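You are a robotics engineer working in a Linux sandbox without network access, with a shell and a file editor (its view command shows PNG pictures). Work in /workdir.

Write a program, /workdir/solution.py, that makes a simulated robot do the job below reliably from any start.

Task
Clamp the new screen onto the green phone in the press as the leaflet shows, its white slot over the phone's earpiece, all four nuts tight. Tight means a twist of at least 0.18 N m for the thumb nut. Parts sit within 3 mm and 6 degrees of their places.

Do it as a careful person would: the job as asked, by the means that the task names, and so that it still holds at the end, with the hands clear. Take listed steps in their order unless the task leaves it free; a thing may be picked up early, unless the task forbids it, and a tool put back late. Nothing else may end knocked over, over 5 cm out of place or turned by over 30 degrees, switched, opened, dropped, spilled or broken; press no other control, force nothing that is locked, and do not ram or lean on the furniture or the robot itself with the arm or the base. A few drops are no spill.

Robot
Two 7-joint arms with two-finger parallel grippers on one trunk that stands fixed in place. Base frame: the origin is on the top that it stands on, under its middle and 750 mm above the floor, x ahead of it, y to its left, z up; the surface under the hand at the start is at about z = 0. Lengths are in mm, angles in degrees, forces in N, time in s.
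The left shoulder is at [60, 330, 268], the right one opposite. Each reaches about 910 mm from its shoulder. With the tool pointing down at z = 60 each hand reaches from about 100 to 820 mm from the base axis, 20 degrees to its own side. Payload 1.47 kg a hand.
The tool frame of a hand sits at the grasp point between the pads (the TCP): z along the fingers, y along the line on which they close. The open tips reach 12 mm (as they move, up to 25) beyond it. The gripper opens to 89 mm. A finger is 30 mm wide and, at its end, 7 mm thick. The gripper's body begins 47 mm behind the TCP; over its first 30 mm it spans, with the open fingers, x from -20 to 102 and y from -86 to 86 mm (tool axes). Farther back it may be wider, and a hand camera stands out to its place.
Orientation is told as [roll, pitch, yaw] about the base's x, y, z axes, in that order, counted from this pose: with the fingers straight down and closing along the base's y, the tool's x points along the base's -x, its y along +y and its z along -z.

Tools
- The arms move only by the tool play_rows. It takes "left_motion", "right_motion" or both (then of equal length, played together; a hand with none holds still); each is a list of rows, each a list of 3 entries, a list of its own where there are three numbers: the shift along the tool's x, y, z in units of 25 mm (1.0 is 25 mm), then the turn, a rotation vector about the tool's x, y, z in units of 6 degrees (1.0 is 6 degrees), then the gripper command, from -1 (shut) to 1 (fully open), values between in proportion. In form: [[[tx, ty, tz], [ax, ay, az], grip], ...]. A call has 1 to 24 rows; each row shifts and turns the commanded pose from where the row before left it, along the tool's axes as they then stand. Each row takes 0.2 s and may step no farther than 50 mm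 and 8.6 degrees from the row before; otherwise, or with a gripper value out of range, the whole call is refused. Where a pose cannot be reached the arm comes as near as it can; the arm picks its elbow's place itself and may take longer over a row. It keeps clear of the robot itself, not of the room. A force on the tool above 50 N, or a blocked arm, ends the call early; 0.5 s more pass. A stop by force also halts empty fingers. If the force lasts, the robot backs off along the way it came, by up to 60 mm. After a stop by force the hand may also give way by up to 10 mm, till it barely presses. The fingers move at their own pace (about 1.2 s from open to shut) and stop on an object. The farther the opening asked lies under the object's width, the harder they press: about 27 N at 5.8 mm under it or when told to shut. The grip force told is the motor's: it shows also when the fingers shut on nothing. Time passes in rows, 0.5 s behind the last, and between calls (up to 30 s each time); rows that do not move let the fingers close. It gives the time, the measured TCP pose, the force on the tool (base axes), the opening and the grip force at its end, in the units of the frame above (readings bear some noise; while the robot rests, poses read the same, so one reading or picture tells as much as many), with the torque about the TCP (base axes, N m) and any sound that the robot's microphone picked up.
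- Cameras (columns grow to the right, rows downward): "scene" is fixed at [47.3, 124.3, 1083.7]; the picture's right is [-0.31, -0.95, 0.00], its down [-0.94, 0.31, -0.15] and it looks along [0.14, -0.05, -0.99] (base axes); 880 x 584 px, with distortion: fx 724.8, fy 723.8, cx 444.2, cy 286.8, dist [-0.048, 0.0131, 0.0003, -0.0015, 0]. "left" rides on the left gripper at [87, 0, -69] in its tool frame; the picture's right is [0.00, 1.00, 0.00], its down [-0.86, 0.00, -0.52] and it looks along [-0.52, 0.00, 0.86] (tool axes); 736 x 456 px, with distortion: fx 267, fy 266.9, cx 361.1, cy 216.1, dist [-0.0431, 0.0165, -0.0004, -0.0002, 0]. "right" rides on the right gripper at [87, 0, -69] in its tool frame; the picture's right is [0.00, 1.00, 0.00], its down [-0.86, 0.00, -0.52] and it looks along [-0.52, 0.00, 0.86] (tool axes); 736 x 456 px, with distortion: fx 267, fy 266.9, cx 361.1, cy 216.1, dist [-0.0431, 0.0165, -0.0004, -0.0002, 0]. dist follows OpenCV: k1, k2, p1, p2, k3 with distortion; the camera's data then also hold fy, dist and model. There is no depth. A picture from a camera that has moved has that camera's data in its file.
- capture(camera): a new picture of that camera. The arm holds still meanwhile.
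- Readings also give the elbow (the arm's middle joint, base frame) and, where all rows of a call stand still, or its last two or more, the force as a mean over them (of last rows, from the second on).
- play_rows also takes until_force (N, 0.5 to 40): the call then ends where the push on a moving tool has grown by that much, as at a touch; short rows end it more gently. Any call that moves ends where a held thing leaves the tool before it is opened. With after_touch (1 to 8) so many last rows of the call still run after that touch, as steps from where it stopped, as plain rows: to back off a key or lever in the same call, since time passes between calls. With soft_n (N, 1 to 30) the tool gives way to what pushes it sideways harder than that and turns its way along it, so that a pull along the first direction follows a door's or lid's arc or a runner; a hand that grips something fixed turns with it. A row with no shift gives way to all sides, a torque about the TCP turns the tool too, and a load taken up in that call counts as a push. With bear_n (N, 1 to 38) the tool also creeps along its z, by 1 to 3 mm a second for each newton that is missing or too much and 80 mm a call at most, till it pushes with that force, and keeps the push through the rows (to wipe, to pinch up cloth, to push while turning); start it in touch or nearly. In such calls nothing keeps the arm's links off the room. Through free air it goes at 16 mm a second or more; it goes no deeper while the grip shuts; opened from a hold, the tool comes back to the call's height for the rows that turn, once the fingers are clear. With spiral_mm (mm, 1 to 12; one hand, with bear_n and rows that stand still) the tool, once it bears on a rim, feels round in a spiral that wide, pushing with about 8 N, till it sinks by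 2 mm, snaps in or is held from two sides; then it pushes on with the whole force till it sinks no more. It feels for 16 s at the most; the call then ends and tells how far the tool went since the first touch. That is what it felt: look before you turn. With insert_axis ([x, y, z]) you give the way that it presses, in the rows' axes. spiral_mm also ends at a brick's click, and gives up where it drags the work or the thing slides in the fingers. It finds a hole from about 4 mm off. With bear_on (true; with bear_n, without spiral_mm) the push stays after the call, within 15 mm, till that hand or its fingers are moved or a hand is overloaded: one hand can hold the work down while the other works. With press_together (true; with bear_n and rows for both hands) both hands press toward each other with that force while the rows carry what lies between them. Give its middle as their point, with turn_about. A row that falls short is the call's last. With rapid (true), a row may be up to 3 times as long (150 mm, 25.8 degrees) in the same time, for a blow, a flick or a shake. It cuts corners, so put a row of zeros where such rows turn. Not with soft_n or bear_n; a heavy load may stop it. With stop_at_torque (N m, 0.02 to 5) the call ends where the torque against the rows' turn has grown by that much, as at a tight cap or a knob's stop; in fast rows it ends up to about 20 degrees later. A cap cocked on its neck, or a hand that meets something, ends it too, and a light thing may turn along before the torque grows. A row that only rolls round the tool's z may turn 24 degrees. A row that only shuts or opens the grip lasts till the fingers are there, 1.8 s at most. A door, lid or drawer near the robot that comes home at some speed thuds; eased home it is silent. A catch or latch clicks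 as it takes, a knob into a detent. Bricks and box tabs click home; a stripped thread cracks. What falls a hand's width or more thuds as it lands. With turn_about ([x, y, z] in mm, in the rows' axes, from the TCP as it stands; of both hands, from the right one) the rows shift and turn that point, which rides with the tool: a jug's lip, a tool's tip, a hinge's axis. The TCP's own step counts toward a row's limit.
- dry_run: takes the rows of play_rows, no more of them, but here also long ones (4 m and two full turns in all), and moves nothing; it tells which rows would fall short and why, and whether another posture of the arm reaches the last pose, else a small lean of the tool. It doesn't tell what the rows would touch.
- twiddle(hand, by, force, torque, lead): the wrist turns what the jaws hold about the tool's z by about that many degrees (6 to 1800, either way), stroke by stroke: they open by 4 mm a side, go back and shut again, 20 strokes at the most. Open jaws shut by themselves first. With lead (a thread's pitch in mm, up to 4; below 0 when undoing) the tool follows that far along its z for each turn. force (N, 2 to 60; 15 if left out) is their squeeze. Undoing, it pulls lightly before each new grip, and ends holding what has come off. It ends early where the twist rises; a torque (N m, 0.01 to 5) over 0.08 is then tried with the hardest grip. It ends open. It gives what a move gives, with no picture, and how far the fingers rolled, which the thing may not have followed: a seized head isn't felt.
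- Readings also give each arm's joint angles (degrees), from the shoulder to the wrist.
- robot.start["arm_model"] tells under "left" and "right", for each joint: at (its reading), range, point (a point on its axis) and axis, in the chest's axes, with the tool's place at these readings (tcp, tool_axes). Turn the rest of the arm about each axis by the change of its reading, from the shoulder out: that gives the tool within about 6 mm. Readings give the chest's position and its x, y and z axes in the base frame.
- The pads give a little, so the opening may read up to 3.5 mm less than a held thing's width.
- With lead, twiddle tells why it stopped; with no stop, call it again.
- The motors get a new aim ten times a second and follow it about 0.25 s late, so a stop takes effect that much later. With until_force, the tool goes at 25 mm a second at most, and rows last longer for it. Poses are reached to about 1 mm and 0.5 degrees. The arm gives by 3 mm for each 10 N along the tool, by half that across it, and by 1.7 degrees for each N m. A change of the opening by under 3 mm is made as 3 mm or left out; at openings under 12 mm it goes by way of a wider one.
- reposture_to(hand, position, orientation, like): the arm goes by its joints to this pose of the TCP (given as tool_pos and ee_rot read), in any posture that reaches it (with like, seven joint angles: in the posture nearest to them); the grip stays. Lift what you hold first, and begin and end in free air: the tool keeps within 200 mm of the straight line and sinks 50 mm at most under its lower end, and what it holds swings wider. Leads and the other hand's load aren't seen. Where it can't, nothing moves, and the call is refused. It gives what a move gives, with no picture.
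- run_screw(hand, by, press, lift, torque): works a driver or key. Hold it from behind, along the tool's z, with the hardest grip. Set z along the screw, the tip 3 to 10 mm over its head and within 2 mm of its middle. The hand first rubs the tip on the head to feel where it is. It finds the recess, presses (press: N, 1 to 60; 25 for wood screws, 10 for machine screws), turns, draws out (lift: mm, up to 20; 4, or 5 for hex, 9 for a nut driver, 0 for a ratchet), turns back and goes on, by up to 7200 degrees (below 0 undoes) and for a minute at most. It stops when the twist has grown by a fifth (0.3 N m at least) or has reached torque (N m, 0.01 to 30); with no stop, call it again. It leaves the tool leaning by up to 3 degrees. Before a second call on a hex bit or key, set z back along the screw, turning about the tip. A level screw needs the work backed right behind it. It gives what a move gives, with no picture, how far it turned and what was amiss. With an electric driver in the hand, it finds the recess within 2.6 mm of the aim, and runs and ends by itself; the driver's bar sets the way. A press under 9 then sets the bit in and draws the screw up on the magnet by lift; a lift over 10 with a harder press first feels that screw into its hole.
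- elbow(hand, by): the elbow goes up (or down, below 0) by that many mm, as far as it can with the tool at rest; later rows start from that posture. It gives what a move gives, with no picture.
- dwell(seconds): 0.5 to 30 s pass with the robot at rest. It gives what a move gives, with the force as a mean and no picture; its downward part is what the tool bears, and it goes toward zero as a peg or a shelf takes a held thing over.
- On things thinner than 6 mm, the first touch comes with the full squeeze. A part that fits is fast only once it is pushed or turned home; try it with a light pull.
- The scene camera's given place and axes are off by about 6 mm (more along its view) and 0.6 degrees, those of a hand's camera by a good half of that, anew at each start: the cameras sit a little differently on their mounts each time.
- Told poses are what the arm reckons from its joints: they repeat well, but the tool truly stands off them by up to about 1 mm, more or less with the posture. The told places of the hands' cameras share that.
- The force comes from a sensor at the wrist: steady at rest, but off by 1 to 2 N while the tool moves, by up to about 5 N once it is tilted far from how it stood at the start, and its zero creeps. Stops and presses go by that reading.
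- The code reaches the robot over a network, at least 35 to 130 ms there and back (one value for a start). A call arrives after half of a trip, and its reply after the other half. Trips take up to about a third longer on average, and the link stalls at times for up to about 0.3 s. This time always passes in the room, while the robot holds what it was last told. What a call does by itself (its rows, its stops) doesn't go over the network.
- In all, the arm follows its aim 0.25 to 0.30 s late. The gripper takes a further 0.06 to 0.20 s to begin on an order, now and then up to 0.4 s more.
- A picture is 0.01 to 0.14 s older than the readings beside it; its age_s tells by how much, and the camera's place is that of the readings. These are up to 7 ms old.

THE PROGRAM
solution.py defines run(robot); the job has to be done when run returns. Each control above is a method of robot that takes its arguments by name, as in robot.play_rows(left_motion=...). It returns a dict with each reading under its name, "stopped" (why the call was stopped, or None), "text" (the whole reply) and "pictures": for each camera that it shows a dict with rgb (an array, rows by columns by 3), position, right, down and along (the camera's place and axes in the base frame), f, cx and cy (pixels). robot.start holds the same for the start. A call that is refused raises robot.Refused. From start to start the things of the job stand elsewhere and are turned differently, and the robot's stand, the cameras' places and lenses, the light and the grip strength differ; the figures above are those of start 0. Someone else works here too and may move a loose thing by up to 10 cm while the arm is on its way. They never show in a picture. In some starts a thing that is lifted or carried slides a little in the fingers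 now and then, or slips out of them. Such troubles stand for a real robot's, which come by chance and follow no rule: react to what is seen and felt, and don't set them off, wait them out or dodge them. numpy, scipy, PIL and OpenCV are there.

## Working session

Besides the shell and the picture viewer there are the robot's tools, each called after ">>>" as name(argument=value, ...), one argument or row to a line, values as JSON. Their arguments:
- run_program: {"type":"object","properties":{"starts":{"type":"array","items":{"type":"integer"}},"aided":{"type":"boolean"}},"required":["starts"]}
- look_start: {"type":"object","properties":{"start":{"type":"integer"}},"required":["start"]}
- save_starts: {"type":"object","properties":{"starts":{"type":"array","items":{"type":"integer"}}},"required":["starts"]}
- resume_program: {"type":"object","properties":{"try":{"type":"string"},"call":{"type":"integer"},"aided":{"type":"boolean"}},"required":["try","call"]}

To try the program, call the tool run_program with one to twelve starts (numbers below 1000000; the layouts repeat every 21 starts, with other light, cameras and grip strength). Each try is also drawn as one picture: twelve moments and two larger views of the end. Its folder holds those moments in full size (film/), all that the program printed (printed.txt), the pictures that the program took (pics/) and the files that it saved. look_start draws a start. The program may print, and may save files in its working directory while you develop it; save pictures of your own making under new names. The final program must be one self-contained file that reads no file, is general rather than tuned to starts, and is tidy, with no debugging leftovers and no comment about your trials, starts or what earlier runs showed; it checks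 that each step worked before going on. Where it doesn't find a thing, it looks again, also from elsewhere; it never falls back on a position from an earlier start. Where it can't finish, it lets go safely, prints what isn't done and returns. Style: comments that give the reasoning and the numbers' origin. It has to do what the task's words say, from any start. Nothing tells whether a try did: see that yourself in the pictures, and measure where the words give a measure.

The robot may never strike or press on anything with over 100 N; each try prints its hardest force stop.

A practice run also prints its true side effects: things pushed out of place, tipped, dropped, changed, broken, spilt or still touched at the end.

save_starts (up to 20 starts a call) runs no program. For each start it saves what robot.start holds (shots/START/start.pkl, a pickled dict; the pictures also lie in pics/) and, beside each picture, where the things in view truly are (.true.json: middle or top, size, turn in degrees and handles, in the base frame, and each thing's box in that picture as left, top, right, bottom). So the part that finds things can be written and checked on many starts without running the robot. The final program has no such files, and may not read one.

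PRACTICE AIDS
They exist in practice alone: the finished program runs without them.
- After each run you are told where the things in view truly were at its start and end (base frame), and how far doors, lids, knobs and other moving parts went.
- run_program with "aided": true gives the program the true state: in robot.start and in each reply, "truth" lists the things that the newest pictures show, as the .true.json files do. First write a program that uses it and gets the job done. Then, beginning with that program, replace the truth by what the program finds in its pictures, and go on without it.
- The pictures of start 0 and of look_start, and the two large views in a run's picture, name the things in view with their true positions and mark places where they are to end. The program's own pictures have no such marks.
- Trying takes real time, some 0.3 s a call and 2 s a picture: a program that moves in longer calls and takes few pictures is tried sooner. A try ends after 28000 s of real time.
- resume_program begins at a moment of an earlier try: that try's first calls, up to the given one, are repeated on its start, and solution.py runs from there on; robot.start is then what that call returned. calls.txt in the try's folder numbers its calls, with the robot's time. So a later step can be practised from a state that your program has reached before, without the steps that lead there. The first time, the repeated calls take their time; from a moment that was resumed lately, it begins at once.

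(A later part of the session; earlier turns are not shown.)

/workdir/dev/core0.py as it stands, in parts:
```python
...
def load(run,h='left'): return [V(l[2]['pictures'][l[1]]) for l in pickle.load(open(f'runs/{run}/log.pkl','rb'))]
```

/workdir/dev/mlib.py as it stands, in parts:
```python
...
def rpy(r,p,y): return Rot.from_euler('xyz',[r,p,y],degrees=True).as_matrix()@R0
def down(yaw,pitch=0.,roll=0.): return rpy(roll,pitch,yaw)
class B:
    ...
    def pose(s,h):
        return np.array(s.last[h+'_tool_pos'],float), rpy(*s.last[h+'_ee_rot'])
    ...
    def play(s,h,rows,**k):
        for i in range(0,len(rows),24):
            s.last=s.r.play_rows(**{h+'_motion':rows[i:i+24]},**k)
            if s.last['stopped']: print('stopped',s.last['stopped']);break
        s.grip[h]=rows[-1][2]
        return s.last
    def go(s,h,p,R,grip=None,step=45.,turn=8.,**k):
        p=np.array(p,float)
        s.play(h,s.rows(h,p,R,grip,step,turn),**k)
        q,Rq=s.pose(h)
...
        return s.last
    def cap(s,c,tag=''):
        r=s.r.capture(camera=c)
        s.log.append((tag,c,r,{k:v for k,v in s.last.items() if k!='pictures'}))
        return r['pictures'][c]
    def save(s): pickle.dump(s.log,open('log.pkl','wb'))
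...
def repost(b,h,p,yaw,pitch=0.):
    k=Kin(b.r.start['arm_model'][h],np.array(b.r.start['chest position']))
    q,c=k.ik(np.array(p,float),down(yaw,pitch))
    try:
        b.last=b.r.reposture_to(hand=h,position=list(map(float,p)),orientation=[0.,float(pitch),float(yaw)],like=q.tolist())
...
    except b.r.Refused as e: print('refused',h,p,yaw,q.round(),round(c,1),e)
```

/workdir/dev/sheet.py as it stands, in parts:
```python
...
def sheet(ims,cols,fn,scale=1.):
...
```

```bash
cd /workdir; ls; ls dev runs; cat dev/mlib.py; cat dev/core0.py; cat dev/e5.py
```

```text
dev
pics
runs
shots
show_truth.py
solution.py
src
start0
dev:
core0.py
e1.py
e2.py
e3.py
e4.py
e5.py
mk.sh
mlib.py
sheet.py

runs:
003_start17
004_start0
005_start0
006_start0
007_start0
008_start0
009_start1
009_start12
010_start10
010_start2
010_start21
010_start22
010_start3
010_start4
010_start5
010_start6
010_start7
010_start8
010_start9
011_start11
011_start13
011_start14
011_start15
011_start16
011_start17
011_start18
011_start19
011_start20
011_start33
import numpy as np, cv2, pickle, time
from scipy.spatial.transform import Rotation as Rot
R0=np.diag([-1.,1.,-1.])
def rpy(r,p,y): return Rot.from_euler('xyz',[r,p,y],degrees=True).as_matrix()@R0
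def down(yaw,pitch=0.,roll=0.): return rpy(roll,pitch,yaw)
class B:
    def __init__(s,robot):
        s.r=robot; s.last=robot.start; s.grip={'left':1.,'right':1.}; s.log=[]
    def pose(s,h):
        return np.array(s.last[h+'_tool_pos'],float), rpy(*s.last[h+'_ee_rot'])
    def rows(s,h,p,R,grip=None,step=45.,turn=8.,frm=None):
        p0,Ra=frm or s.pose(h)
        g=s.grip[h] if grip is None else grip
        rv=Rot.from_matrix(Ra.T@R).as_rotvec()
        n=max(1,int(np.ceil(max(np.linalg.norm(p-p0)/step,np.degrees(np.linalg.norm(rv))/turn))))
        out=[];Rc=Ra
        for i in range(n):
            out.append([list(map(float,Rc.T@(p-p0)/n/25)),list(map(float,np.degrees(rv)/n/6)),float(g)])
            Rc=Rc@Rot.from_rotvec(rv/n).as_matrix()
        return out
    def play(s,h,rows,**k):
        for i in range(0,len(rows),24):
            s.last=s.r.play_rows(**{h+'_motion':rows[i:i+24]},**k)
            if s.last['stopped']: print('stopped',s.last['stopped']);break
        s.grip[h]=rows[-1][2]
        return s.last
    def go(s,h,p,R,grip=None,step=45.,turn=8.,**k):
        p=np.array(p,float)
        s.play(h,s.rows(h,p,R,grip,step,turn),**k)
        q,Rq=s.pose(h)
        if 0: print(h,'t',s.last['time_s'],'at',q,'err',np.round(q-p,1),round(np.degrees(Rot.from_matrix(Rq.T@R).magnitude()),2),'j',s.last[h+'_joint angles'],'F',s.last[h+'_wrist_force'],'w',s.last[h+'_gripper_width'])
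        return s.last
    def cap(s,c,tag=''):
        r=s.r.capture(camera=c)
        s.log.append((tag,c,r,{k:v for k,v in s.last.items() if k!='pictures'}))
        return r['pictures'][c]
    def save(s): pickle.dump(s.log,open('log.pkl','wb'))
from scipy.optimize import least_squares
class Kin:
    def __init__(s,m,chest):
        s.at=np.array(m['at']);s.pt=np.array(m['point'])+chest;s.ax=np.array(m['axis']);s.tcp=np.array(m['tcp'])+chest;s.R=np.array(m['tool_axes']).T;s.rng=np.array(m['range'])
        s.ax/=np.linalg.norm(s.ax,axis=1)[:,None]
    def fk(s,q):
        Rs=Rot.from_rotvec(s.ax*np.radians(np.array(q)-s.at)[:,None]).as_matrix()
        R=np.eye(3);t=np.zeros(3);pts=[]
        for i in range(7):
            pts.append(R@s.pt[i]+t)
            t=t+R@(s.pt[i]-Rs[i]@s.pt[i]);R=R@Rs[i]
        return R@s.tcp+t,R@s.R,np.array(pts)
    def ik(s,p,R):
        az=np.degrees(np.arctan2(p[1]-s.pt[0][1],p[0]-s.pt[0][0]))*s.ax[0][2]
        best=None
        for j7 in (-120,0,120):
            def f(q):
                a,b,_=s.fk(q)
                return np.r_[a-p,200*Rot.from_matrix(b.T@R).as_rotvec(),0.01*q[2]]
            r=least_squares(f,[np.clip(az,-170,170),0,0,120,0,60,j7],bounds=s.rng.T)
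            if best is None or r.cost<best.cost: best=r
        return best.x,best.cost
def repost(b,h,p,yaw,pitch=0.):
    k=Kin(b.r.start['arm_model'][h],np.array(b.r.start['chest position']))
    q,c=k.ik(np.array(p,float),down(yaw,pitch))
    try:
        b.last=b.r.reposture_to(hand=h,position=list(map(float,p)),orientation=[0.,float(pitch),float(yaw)],like=q.tolist())
        if 0: print('repost',h,p,yaw,'want',q.round(),round(c,1),'got',b.last[h+'_joint angles'],b.last[h+'_tool_pos'],b.last[h+'_ee_rot'],'t',b.last['time_s'],b.last['stopped'])
    except b.r.Refused as e: print('refused',h,p,yaw,q.round(),round(c,1),e)
import numpy as np, cv2, pickle
from scipy.spatial.transform import Rotation as Rot
from scipy.optimize import least_squares
def T_of(p=(0,0,0),R=np.eye(3)):
    T=np.eye(4);T[:3,:3]=R;T[:3,3]=p;return T
def Rz(a): return Rot.from_euler('z',a,degrees=True).as_matrix()
def twist(v): return T_of(v[:3],Rot.from_rotvec(np.radians(v[3:])).as_matrix())
def ap(T,P): return P@T[:3,:3].T+T[:3,3]
class V:
    def __init__(s,pic):
        s.rgb=pic['rgb'];A=np.array([pic['right'],pic['down'],pic['along']]).T
        s.T0=T_of(pic['position'],Rot.from_matrix(A).as_matrix());s.pic=pic
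        s.f=cv2.GaussianBlur(16*(s.rgb.astype(np.float32)/255)**2.2,(0,0),0.6)
    def proj(s,P,c):
        T=s.T0@twist(c);Q=(P-T[:3,3])@T[:3,:3]
        x=Q[:,0]/Q[:,2];y=Q[:,1]/Q[:,2];k1,k2,p1,p2,k3=s.pic['dist'];r=x*x+y*y;g=1+r*(k1+r*(k2+r*k3))
        return np.c_[s.pic['cx']+s.pic['f']*(x*g+2*p1*x*y+p2*(r+2*x*x)),s.pic['cy']+s.pic['fy']*(y*g+p1*(r+2*y*y)+2*p2*x*y)]
    def eye(s,c): return (s.T0@twist(c))[:3,3]
    def rect(s,T,c,x,y,z,res=0.2):
        X,Y=np.meshgrid(np.arange(x[0],x[1],res),np.arange(y[1],y[0],-res))
        uv=s.proj(ap(T,np.c_[X.ravel(),Y.ravel(),np.full(X.size,z)]),c).astype(np.float32)
        return cv2.remap(s.rgb,uv[:,0].reshape(X.shape),uv[:,1].reshape(X.shape),cv2.INTER_CUBIC)
def seg(a,b,n):
    a=np.array(a,float);b=np.array(b,float);t=((np.arange(n)+.5)/n*0.8+0.1)[:,None]
    return np.c_[a+(b-a)*t,np.tile((b-a)/np.linalg.norm(b-a),(n,1))]
def rectl(l,w,z,n,c=(0,0),r=0):
    o=[]
    for a,b in (((-l/2+r,-w/2),(l/2-r,-w/2)),((l/2,-w/2+r),(l/2,w/2-r)),((l/2-r,w/2),(-l/2+r,w/2)),((-l/2,w/2-r),(-l/2,-w/2+r))):
        o.append(seg([a[0]+c[0],a[1]+c[1],z],[b[0]+c[0],b[1]+c[1],z],n))
    return np.vstack(o)
def circ(d,z,n,c=(0,0)):
    a=np.arange(n)*2*np.pi/n
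    return np.c_[c[0]+d/2*np.cos(a),c[1]+d/2*np.sin(a),np.full(n,z),-np.sin(a),np.cos(a),np.zeros(n)]
def rod(d,z0,z1,n,c,eye):
    v=eye[:2]-c;v=v/np.linalg.norm(v);o=np.array([-v[1],v[0]])*d/2
    return np.vstack([seg([*(c+s*o),z0],[*(c+s*o),z1],n) for s in (1,-1)])
def measure(v,uv,nn,R):
    ts=np.arange(-R-1,R+1.01,0.5);tt=np.c_[-nn[:,1],nn[:,0]]
    prof=0
    for k in (-1,0,1):
        g=(uv[:,None]+nn[:,None]*ts[None,:,None]+k*tt[:,None]).astype(np.float32)
        prof=prof+cv2.remap(v.f,g[...,0],g[...,1],cv2.INTER_CUBIC,borderMode=cv2.BORDER_REPLICATE)/3
    G=np.linalg.norm(prof[:,2:]-prof[:,:-2],axis=2)/(prof.mean((1,2))[:,None]+.1)**.75*2;ts=ts[1:-1]
    pk=(G[:,1:-1]>=G[:,:-2])&(G[:,1:-1]>G[:,2:])
    sc=np.where(pk,G[:,1:-1]*np.exp(-.5*(ts[1:-1]/(R*.7))**2),0);i=sc.argmax(1)+1;r=np.arange(len(G))
    a,b_,c=G[r,i-1],G[r,i],G[r,i+1]
    d=ts[i]+0.5*0.5*(a-c)/np.minimum(a-2*b_+c,-1e-6)
    return d,np.where(sc.max(1)>0,b_,0)
def fit(views,model,x0,free,ranges=(8,5,3,2,1.5,1.5),show=None,crop=None,scale=2,mask=None):
    """model(x,eye)->samples in world; x dict with cam0..5"""
    x=dict(x0)
    cam=lambda x:np.array([x.get('c%d'%i,0.) for i in range(6)])
    for R in ranges:
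        obs=[]
        for v in views:
            S=model(x,v.eye(cam(x)));uv=v.proj(S[:,:3],cam(x));t=v.proj(S[:,:3]+S[:,3:6]*.1,cam(x))-uv
            t/=np.linalg.norm(t,axis=1)[:,None];nn=np.c_[-t[:,1],t[:,0]]
            d,g=measure(v,uv,nn,R)
            ok=(g>0.35)&(uv[:,0]>5)&(uv[:,0]<730)&(uv[:,1]>5)&(uv[:,1]<415)
            if S.shape[1]>6: ok&=S[:,6]>0
            obs.append((ok,uv+nn*d[:,None],nn,np.minimum(g/1.5,1)))
        def f(p):
            y=dict(x);y.update(zip(free,p));o=[]
            for v,(ok,q,nn,w) in zip(views,obs):
                o.append((((v.proj(model(y,v.eye(cam(y)))[:,:3],cam(y))-q)*nn).sum(1)*w)[ok])
            return np.concatenate(o)
        r=least_squares(f,[x.get(k,0.) for k in free],loss='cauchy',f_scale=R/5,max_nfev=15)
        x.update(zip(free,r.x))
    print({k:round(float(x[k]),2) for k in free},'med',np.median(abs(r.fun)).round(3),len(r.fun))
    if show:
        ims=[]
        for v in views:
            im=cv2.resize(v.rgb,None,fx=scale,fy=scale,interpolation=cv2.INTER_CUBIC)
            S=model(x,v.eye(cam(x)));S=S[S[:,6]>0] if S.shape[1]>6 else S
            uv=(v.proj(S[:,:3],cam(x))+.5)*scale-.5
            for u in uv: cv2.circle(im,(int(u[0]*16),int(u[1]*16)),12,(255,0,255),-1,cv2.LINE_AA,4)
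            lo=np.maximum(uv.min(0)-10*scale,0).astype(int);hi=(uv.max(0)+10*scale).astype(int)
            ims.append(np.ascontiguousarray(im[lo[1]:hi[1],lo[0]:hi[0]][::-1,::-1]))
        from sheet import sheet
        sheet(ims[:6],3,show)
    return x
def world(x,S):
    T=T_of([x['x'],x['y'],x.get('z',0)],Rz(x['a']));return np.c_[ap(T,S[:,:3]),S[:,3:6]@T[:3,:3].T,S[:,6:]]
def local(x,eye): return Rz(x['a']).T@(eye-[x['x'],x['y'],x.get('z',0)])
def load(run,h='left'): return [V(l[2]['pictures'][l[1]]) for l in pickle.load(open(f'runs/{run}/log.pkl','rb'))]
def run(robot):
    b=B(robot)
    for h in ('left','right'):
        p,R=b.pose(h)
        if p[2]<300: b.go(h,[p[0],p[1],300],R)
    def park(h):
        s=1 if h=='left' else -1
        repost(b,h,[200,s*640,300],s*66+180)
    def view(h,x,y,yaw,z=420):
        R=down(yaw,31)
        p=np.array([x,y,z])-R@np.array([87,0,-69.])
        repost(b,h,p.round(1).tolist(),yaw,31)
        b.cap(h,'survey')
    park('left')
    view('right',330,-20,-90)
    view('right',380,-330,-90)
    view('right',300,-170,180)
    view('right',370,-170,0)
    park('right')
    b.cap('scene','scene')
    view('left',330,20,90)
    view('left',380,330,90)
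    view('left',300,560,180)
    view('left',330,200,180)
    view('left',370,500,0)
    b.save()
```

View /workdir/start0/pics/000_scene.png

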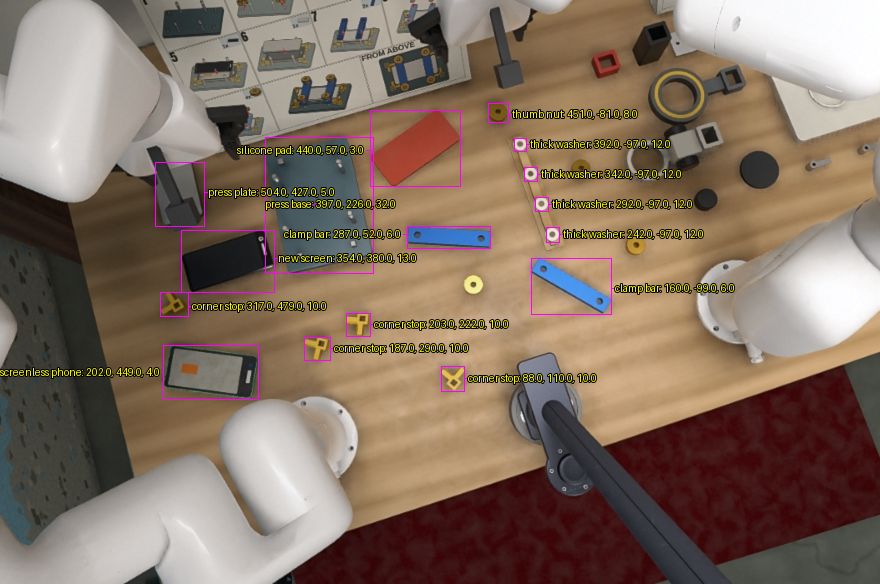

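```bash
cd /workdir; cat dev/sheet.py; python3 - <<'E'
import pickle,sys
sys.path.insert(0,'dev')
from sheet import sheet
L=pickle.load(open('runs/010_start21/log.pkl','rb'))
ims=[l[2]['pictures'][l[1]]['rgb'] for l in L if l[1]!='scene']
sheet(ims,3,'pics/s.png',0.9)
print(L[0][2].keys()); print(L[0][2]['pictures']['right'].keys())
seen={}
for l in L:
    for t in l[2]['truth']:
        seen[t['name']+str(t.get('middle'))]=t
for k,t in seen.items(): print(t)
E
```

```text
import pickle,sys,numpy as np,cv2
def sheet(ims,cols,fn,scale=1.):
    ims=[cv2.resize(i,None,fx=scale,fy=scale,interpolation=cv2.INTER_CUBIC if scale>1 else cv2.INTER_AREA) for i in ims]
    h=max(i.shape[0] for i in ims);w=max(i.shape[1] for i in ims)
    rows=(len(ims)+cols-1)//cols
    out=np.zeros((rows*h,cols*w,3),np.uint8)
    for k,i in enumerate(ims):
        out[(k//cols)*h:(k//cols)*h+i.shape[0],(k%cols)*w:(k%cols)*w+i.shape[1]]=i
    cv2.imwrite(fn,out[...,::-1])
dict_keys(['stopped', 'text', 'taken', 'truth', 'pictures'])
dict_keys(['position', 'right', 'down', 'along', 'f', 'cx', 'cy', 'fy', 'dist', 'model', 'age_s', 'rgb'])
{'name': 'press base', 'centre': [397.0, 226.0, 32.0], 'size': [190.0, 130.0, 64.0], 'yaw': -5.0, 'tilt': 0, 'foot_top_z': [0.0, 64.0]}
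{'name': 'corner stop', 'centre': [203.0, 222.0, 10.0], 'size': [32.0, 32.0, 19.0], 'yaw': -112.0, 'tilt': 0, 'foot_top_z': [0.0, 19.0]}
{'name': 'silicone pad', 'centre': [440.0, 57.0, 3.0], 'size': [132.0, 62.0, 6.0], 'yaw': -71.0, 'tilt': 0, 'foot_top_z': [0.0, 6.0]}
{'name': 'new screen', 'centre': [354.0, 380.0, 13.0], 'size': [131.0, 61.0, 2.0], 'yaw': -90.0, 'tilt': 0, 'foot_top_z': [12.0, 14.0]}
{'name': 'press plate', 'centre': [504.0, 427.0, 5.0], 'size': [132.0, 62.0, 10.0], 'yaw': 178.0, 'tilt': 0, 'foot_top_z': [0.0, 10.0]}
{'name': 'clamp bar', 'centre': [160.0, -99.0, 6.0], 'size': [24.0, 124.0, 12.0], 'yaw': 131.0, 'tilt': 0, 'foot_top_z': [0.0, 12.0]}
{'name': 'thick washer', 'centre': [392.0, -97.0, 12.0], 'size': [20.0, 20.0, 4.0], 'yaw': -90.0, 'tilt': 0, 'foot_top_z': [10.0, 14.0]}
{'name': 'thumb nut', 'centre': [451.0, -81.0, 8.0], 'size': [28.0, 27.0, 16.0], 'yaw': 16.0, 'tilt': 0, 'foot_top_z': [0.0, 16.0]}
{'name': 'screenless phone', 'centre': [202.0, 449.0, 4.0], 'size': [134.0, 64.0, 8.0], 'yaw': -115.0, 'tilt': 0, 'foot_top_z': [0.0, 8.0]}
```

View /workdir/pics/s.png

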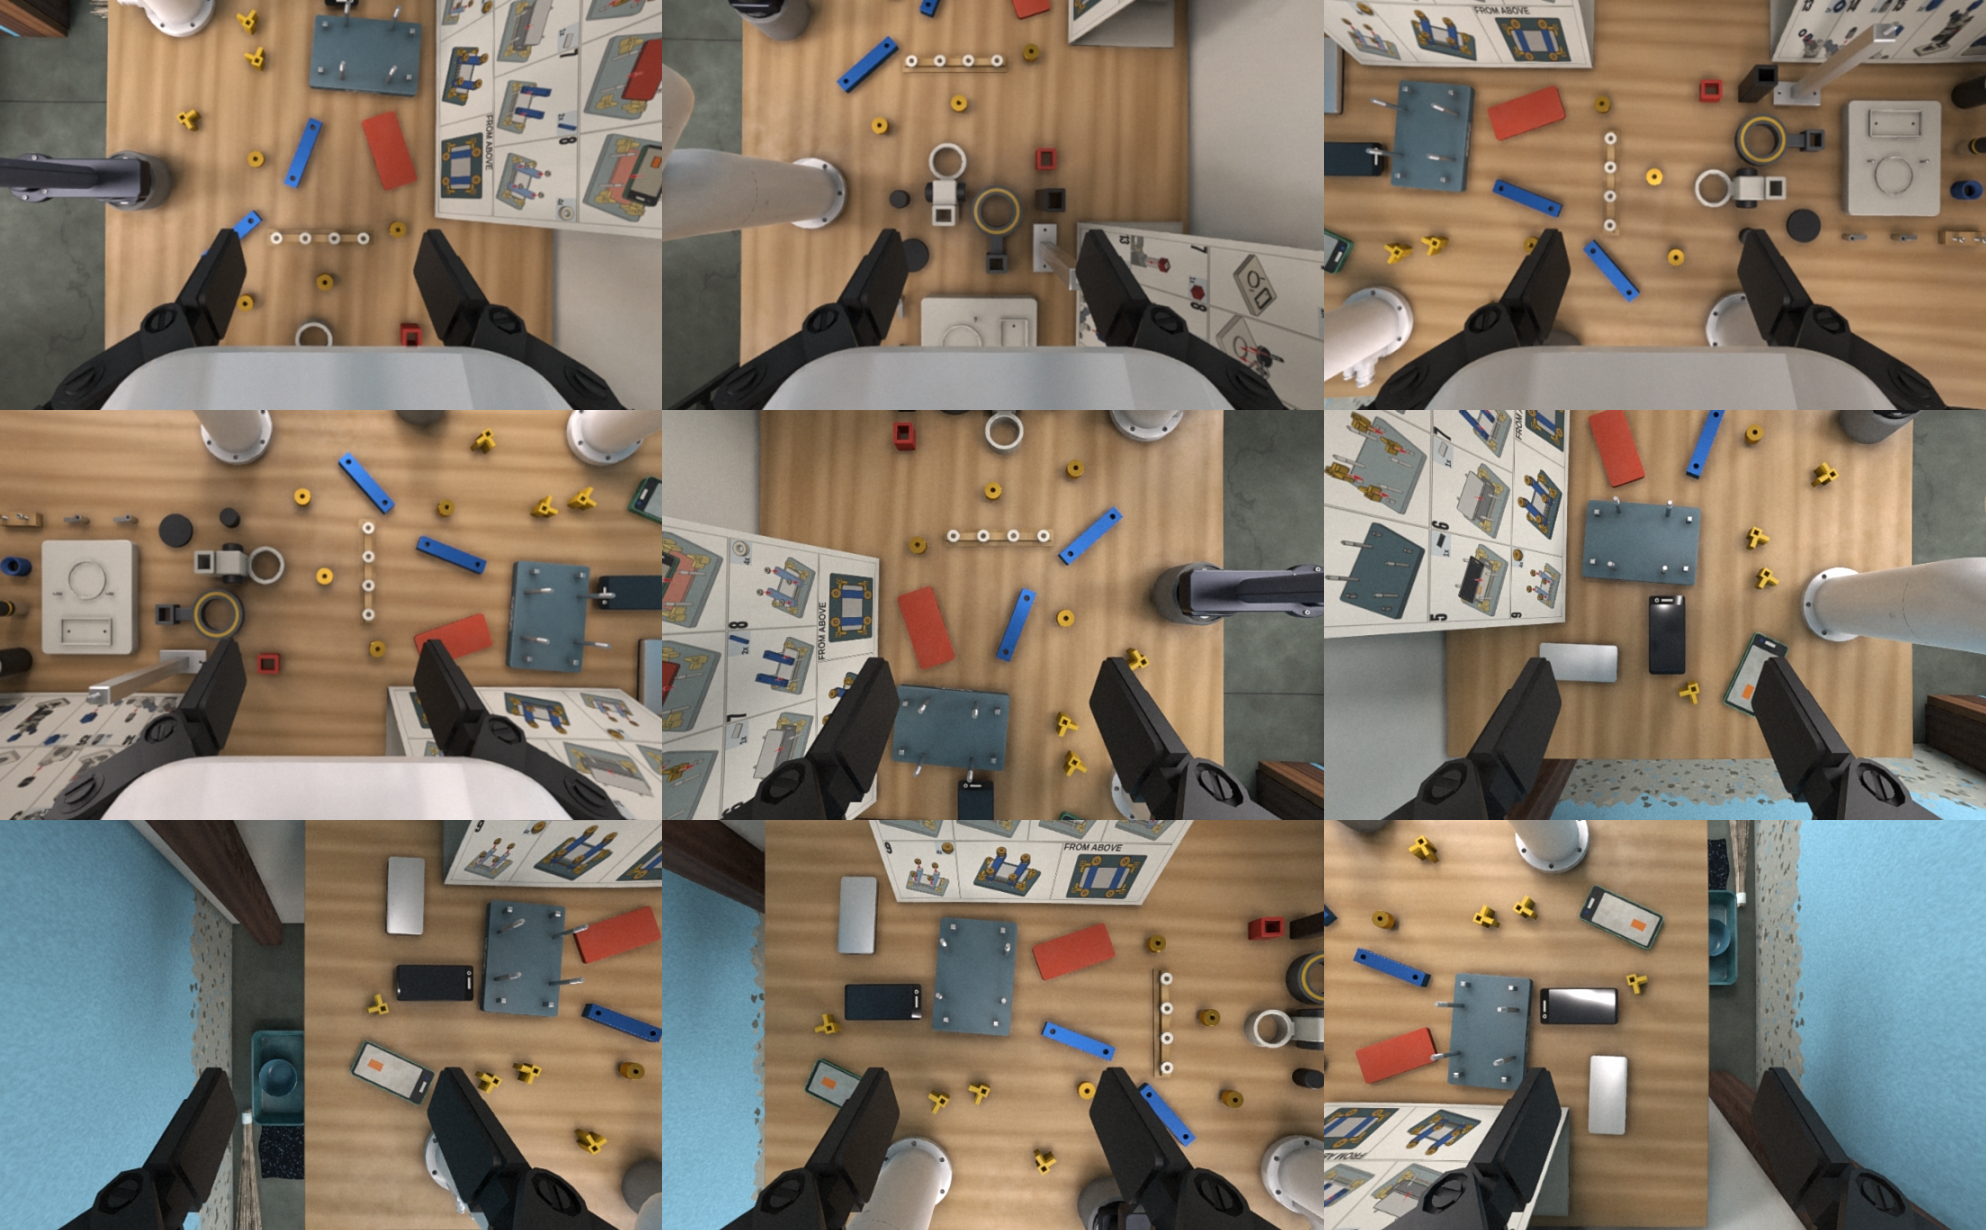

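```bash
cd /workdir; python3 - <<'E'
import pickle,sys,glob
import numpy as np
sys.path.insert(0,'dev')
from mlib import rpy
for d in sorted(glob.glob('runs/01[01]_start*'))+['runs/006_start0']:
    L=pickle.load(open(d+'/log.pkl','rb'))
    o=[]
    for h in ('right','left'):
        ls=[l for l in L if l[1]==h]
        if not ls: continue
        l=ls[0];p=l[2]['pictures'][h];R=rpy(*l[3][h+'_ee_rot']);t=np.array(l[3][h+'_tool_pos'])
        o.append(f"{h} {p['rgb'].shape[:2]} f{p['f']:.0f} c{p['cx']:.0f},{p['cy']:.0f} at{np.round(R.T@(np.array(p['position'])-t))} al{np.round(R.T@np.array(p['along']),2)}")
    print(d[5:],*o)
E
```

```text
010_start10 right (456, 736) f267 c361,216 at[ 87.   1. -69.] al[-0.52 -0.    0.85] left (456, 736) f267 c361,216 at[ 87.  -0. -70.] al[-0.52  0.    0.86]
010_start2 right (456, 736) f267 c361,216 at[ 87.  -1. -69.] al[-0.52 -0.    0.86] left (456, 736) f267 c361,216 at[ 87.  -0. -71.] al[-0.52  0.    0.86]
010_start21 right (456, 736) f267 c361,216 at[ 87.   1. -69.] al[-0.52  0.    0.86] left (456, 736) f267 c361,216 at[ 87.  -0. -70.] al[-0.52  0.    0.86]
010_start22 right (456, 736) f267 c361,216 at[ 87.   1. -70.] al[-0.52 -0.    0.86] left (456, 736) f267 c361,216 at[ 87.  -0. -70.] al[-0.52 -0.    0.86]
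010_start3 right (456, 736) f267 c361,216 at[ 87.   1. -69.] al[-0.52 -0.    0.85] left (456, 736) f267 c361,216 at[ 87.  -0. -70.] al[-0.52  0.    0.86]
010_start4 right (456, 736) f267 c361,216 at[ 87.  -1. -70.] al[-0.52 -0.    0.86] left (456, 736) f267 c361,216 at[ 87.  -0. -71.] al[-0.52 -0.    0.86]
010_start5 right (456, 736) f267 c361,216 at[ 88.  -0. -69.] al[-0.52  0.    0.86] left (456, 736) f267 c361,216 at[ 87.  -0. -70.] al[-0.52 -0.    0.86]
010_start6 right (456, 736) f267 c361,216 at[ 87.   1. -69.] al[-0.52  0.    0.86] left (456, 736) f267 c361,216 at[ 88.   0. -70.] al[-0.52 -0.    0.86]
010_start7 right (456, 736) f267 c361,216 at[ 86.  -0. -70.] al[-0.52 -0.    0.86] left (456, 736) f267 c361,216 at[ 87.  -0. -70.] al[-0.52  0.    0.86]
010_start8 right (456, 736) f267 c361,216 at[ 86.   0. -70.] al[-0.52  0.    0.86] left (456, 736) f267 c361,216 at[ 87.  -0. -71.] al[-0.52  0.    0.86]
010_start9 right (456, 736) f267 c361,216 at[ 87.   0. -69.] al[-0.52  0.    0.86] left (456, 736) f267 c361,216 at[ 87.  -0. -70.] al[-0.52  0.    0.86]
011_start11 right (456, 736) f267 c361,216 at[ 88.   0. -69.] al[-0.52  0.    0.86] left (456, 736) f267 c361,216 at[ 88.  -0. -70.] al[-0.52 -0.    0.86]
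011_start13 right (456, 736) f267 c361,216 at[ 87.   1. -69.] al[-0.52  0.    0.86] left (456, 736) f267 c361,216 at[ 87.  -0. -70.] al[-0.52  0.    0.86]
011_start14 right (456, 736) f267 c361,216 at[ 87.   0. -70.] al[-0.52  0.    0.86] left (456, 736) f267 c361,216 at[ 87.   0. -70.] al[-0.52 -0.    0.86]
011_start15 right (456, 736) f267 c361,216 at[ 86.   1. -70.] al[-0.52  0.    0.86] left (456, 736) f267 c361,216 at[ 87.   0. -71.] al[-0.51 -0.    0.86]
011_start16 right (456, 736) f267 c361,216 at[ 86.   0. -70.] al[-0.52  0.    0.86] left (456, 736) f267 c361,216 at[ 87.   0. -70.] al[-0.52  0.    0.86]
011_start17 right (456, 736) f267 c361,216 at[ 86.  -1. -70.] al[-0.52 -0.    0.86] left (456, 736) f267 c361,216 at[ 87.  -0. -70.] al[-0.52  0.    0.86]
011_start18 right (456, 736) f267 c361,216 at[ 88.   1. -69.] al[-0.52 -0.    0.86] left (456, 736) f267 c361,216 at[ 87.  -0. -70.] al[-0.52  0.    0.86]
011_start19 right (456, 736) f267 c361,216 at[ 87.  -1. -69.] al[-0.52  0.    0.86] left (456, 736) f267 c361,216 at[ 87.  -0. -70.] al[-0.52 -0.    0.86]
011_start20 right (456, 736) f267 c361,216 at[ 87.   1. -69.] al[-0.52  0.    0.86] left (456, 736) f267 c361,216 at[ 88.   0. -70.] al[-0.52 -0.    0.86]
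011_start33 right (456, 736) f267 c361,216 at[ 87.  -1. -69.] al[-0.52  0.    0.86] left (456, 736) f267 c361,216 at[ 87.  -0. -71.] al[-0.52  0.    0.86]
006_start0 left (456, 736) f267 c361,216 at[ 87.   0. -70.] al[-0.52 -0.    0.86]
```

```bash
cd /workdir; python3 - <<'E'
import pickle,sys,glob
import numpy as np
sys.path.insert(0,'dev')
from sheet import sheet
ims=[]
for d in ['runs/010_start21','runs/010_start2','runs/010_start3']:
    L=pickle.load(open(d+'/log.pkl','rb'))
    for k in (0,5):
        l=L[k]; ims.append(l[2]['pictures'][l[1]]['rgb']); print(l[1],l[3][l[1]+'_gripper_width'],l[3][l[1]+'_tool_pos'],l[3][l[1]+'_ee_rot'],l[2]['pictures'][l[1]]['position'])
sheet(ims,2,'pics/s.png',0.9)
E
```

```text
right 88.7 [330.2, -59.0, 316.1] [-0.1, 31.1, -90.1] [331.1 -20.4 420.5]
left 88.7 [329.3, 58.3, 315.6] [-0.4, 31.0, 89.9] [328.8  19.7 420.8]
right 88.8 [330.4, -59.4, 316.1] [-0.1, 31.2, -90.4] [329.5 -20.5 420.1]
left 88.8 [329.8, 58.5, 315.9] [0.0, 31.0, 90.1] [330.2  20.2 421.2]
right 88.8 [329.9, -59.6, 316.2] [0.3, 31.1, -89.8] [330.7 -20.1 420.1]
left 88.8 [329.6, 58.3, 316.1] [-0.1, 30.7, 90.1] [329.8  19.1 421.1]
```

View /workdir/pics/s.png

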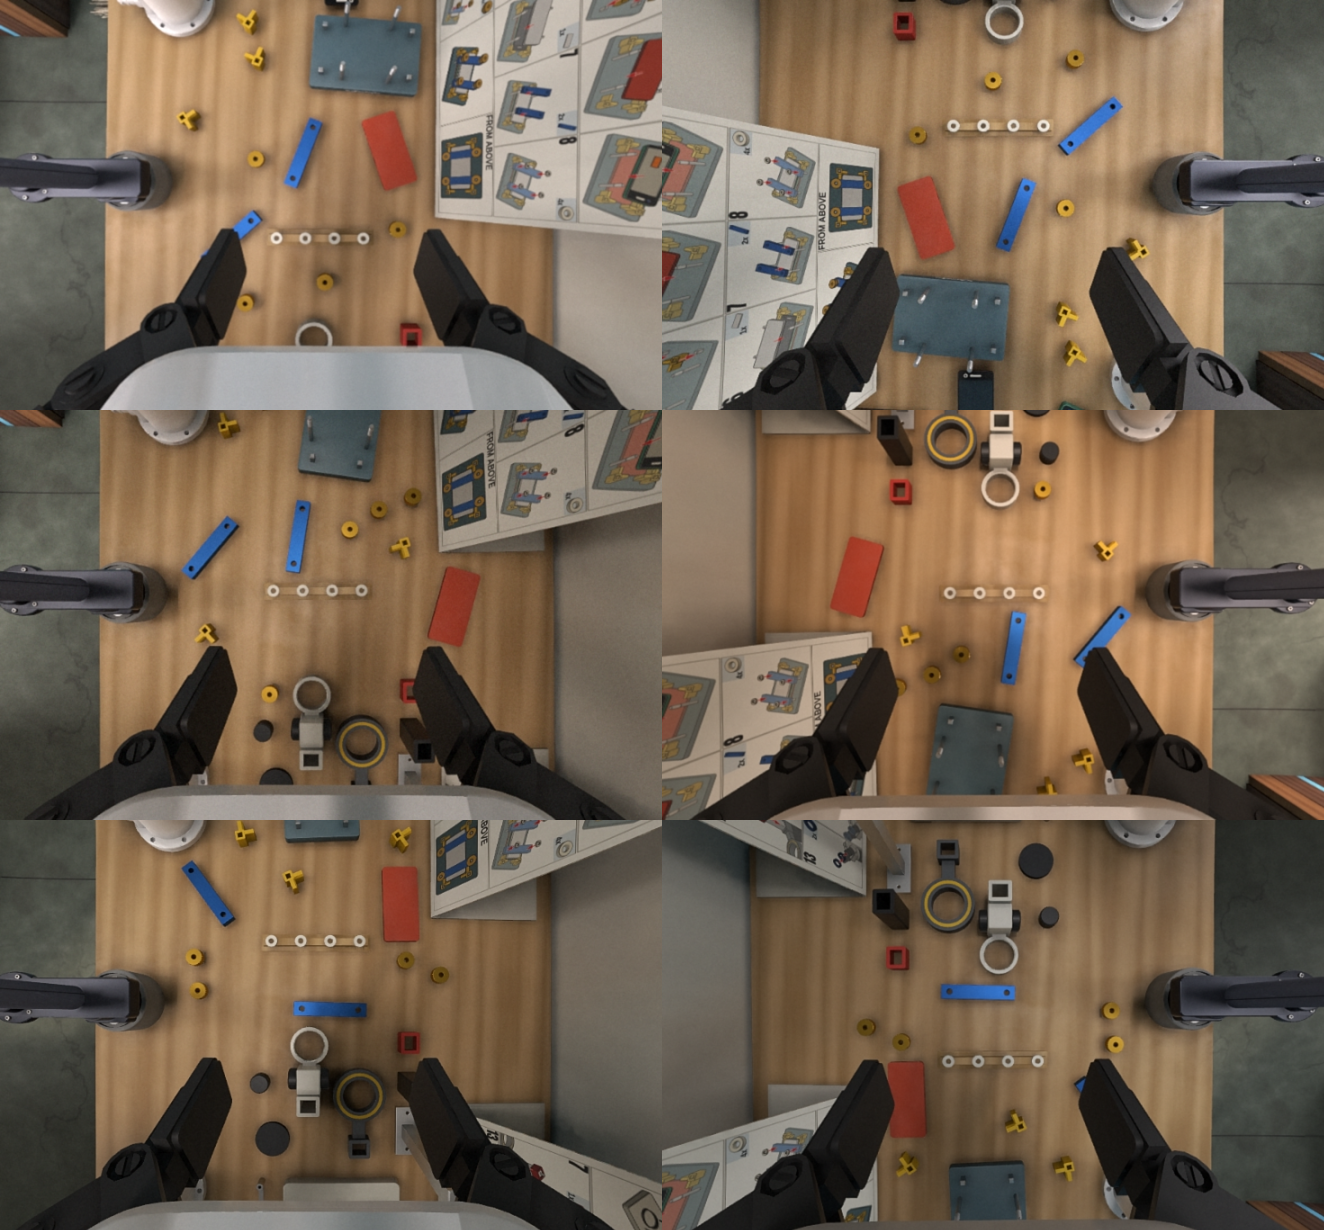

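```bash
cd /workdir
python3 - <<'E'
import json,glob
seen={}
for f in glob.glob('shots/0/**/*.true.json',recursive=True):
    d=json.load(open(f))
    d=d if isinstance(d,list) else d.get('things',d)
    for t in d: seen[(t['name'],tuple(t['centre']))]=t['yaw']
for k,v in sorted(seen.items()): print(k,v)
E
cat > dev/e6.py <<'E'
def Rz(a): return Rot.from_euler('z',a,degrees=True).as_matrix()
def ext(w): return np.sqrt(55**2-((w-17.9)/2)**2)-29.6
def G(w): return w/44.5-1
def run(robot):
    b=B(robot);h='left'
    def say(t): 
        l=b.last;print(t,'t',l['time_s'],l[h+'_tool_pos'],l[h+'_ee_rot'],'F',l[h+'_wrist_force'],'T',l[h+'_torque'],'w',l[h+'_gripper_width'],l[h+'_finger_force'],l['stopped'])
    repost(b,'right',[200,-640,300],114)
    base=np.array([397,226,0.]);ba=-5
    def grip(w): b.play(h,[[[0,0,0],[0,0,0],G(w)]])
    def pick(p,yaw,w,z):
        repost(b,h,[p[0],p[1],130],yaw);grip(w+14)
        b.go(h,[p[0],p[1],z+25],down(yaw));b.go(h,[p[0],p[1],z],down(yaw));b.cap(h,'pre')
        grip(0);say('gripped');b.cap(h,'grip')
        b.go(h,[p[0],p[1],130],down(yaw));say('lifted');b.cap(h,'lift')
    # stop
    sy=STOPYAW
    s=np.array([317,479,0.])+Rz(sy)@[8-3.5,0,0]
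    pick(s,sy+FLIP,32,ext(32)+4)
    for off in ((0,0),(2.5,0),(0,2.5)):
        t=base+Rz(ba)@[75.5-3.5+off[0],40.5-8+off[1],0]
        yaw=ba+FLIP
        b.go(h,[t[0],t[1],130],down(yaw));b.go(h,[t[0],t[1],ext(32)+4+27+6],down(yaw));say('above');b.cap(h,'above')
        b.play(h,[[[0,0,2/25],[0,0,0],-1]]*12,until_force=4);say('touch')
        if b.last[h+'_tool_pos'][2]>ext(32)+4+17:
            b.play(h,[[[0,0,0],[0,0,0],-1]]*2,bear_n=8,spiral_mm=4);say('spiral');print(b.last['text'][:400])
        b.cap(h,'in')
        if off!=(0,2.5):
            p,R=b.pose(h);b.go(h,p+[0,0,30],R);say('out')
    grip(44);p,R=b.pose(h);b.go(h,[p[0],p[1],130],R);b.cap(h,'after')
    # nut
    pick([451,-81],180,28,ext(28)+6)
    t=base+Rz(ba)@[-40,48,0];yaw=180
    b.go(h,[t[0],t[1],130],down(yaw));b.go(h,[t[0],t[1],ext(28)+6+64+6],down(yaw));say('above');b.cap(h,'above')
    b.play(h,[[[0,0,2/25],[0,0,0],-1]]*12,until_force=4);say('touch');b.cap(h,'touch')
    for k in range(3):
        b.last=robot.twiddle(hand=h,by=720,lead=1.25,torque=0.25);say('twiddle');print(b.last['text'][:300]);b.cap(h,'tw')
        print([t for t in b.log[-1][2]['truth'] if 'nut' in t['name']])
    b.save()
E
```

```text
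('clamp bar', (160.0, -99.0, 6.0)) 131.0
('clamp bar', (287.0, 52.0, 6.0)) 159.0
('corner stop', (88.0, 110.0, 10.0)) 123.0
('corner stop', (187.0, 290.0, 10.0)) -121.0
('corner stop', (203.0, 222.0, 10.0)) -112.0
('corner stop', (317.0, 479.0, 10.0)) -166.0
('new screen', (354.0, 380.0, 13.0)) -90.0
('press base', (397.0, 226.0, 32.0)) -5.0
('press plate', (504.0, 427.0, 5.0)) 178.0
('screenless phone', (202.0, 449.0, 4.0)) -115.0
('silicone pad', (440.0, 57.0, 3.0)) -71.0
('thick washer', (242.0, -97.0, 12.0)) -90.0
('thick washer', (292.0, -97.0, 12.0)) -90.0
('thick washer', (342.0, -97.0, 12.0)) -90.0
('thick washer', (392.0, -97.0, 12.0)) -90.0
('thumb nut', (451.0, -81.0, 8.0)) 16.0
```

```bash
cd /workdir; sed -i 's/sy=STOPYAW/sy=-166/; s/sy+FLIP/sy/; s/t=base+Rz(ba)@\[75.5/t=base+Rz(ba+180)@[75.5/; s/yaw=ba+FLIP/yaw=ba+180/' dev/e6.py; sh dev/mk.sh dev/e6.py || sh dev/mk.sh e6.py; cat dev/mk.sh; tail -5 solution.py
```

```text
#!/bin/bash
cat /workdir/dev/mlib.py "$1" > /workdir/solution.py
    b.play(h,[[[0,0,2/25],[0,0,0],-1]]*12,until_force=4);say('touch');b.cap(h,'touch')
    for k in range(3):
        b.last=robot.twiddle(hand=h,by=720,lead=1.25,torque=0.25);say('twiddle');print(b.last['text'][:300]);b.cap(h,'tw')
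        print([t for t in b.log[-1][2]['truth'] if 'nut' in t['name']])
    b.save()
```

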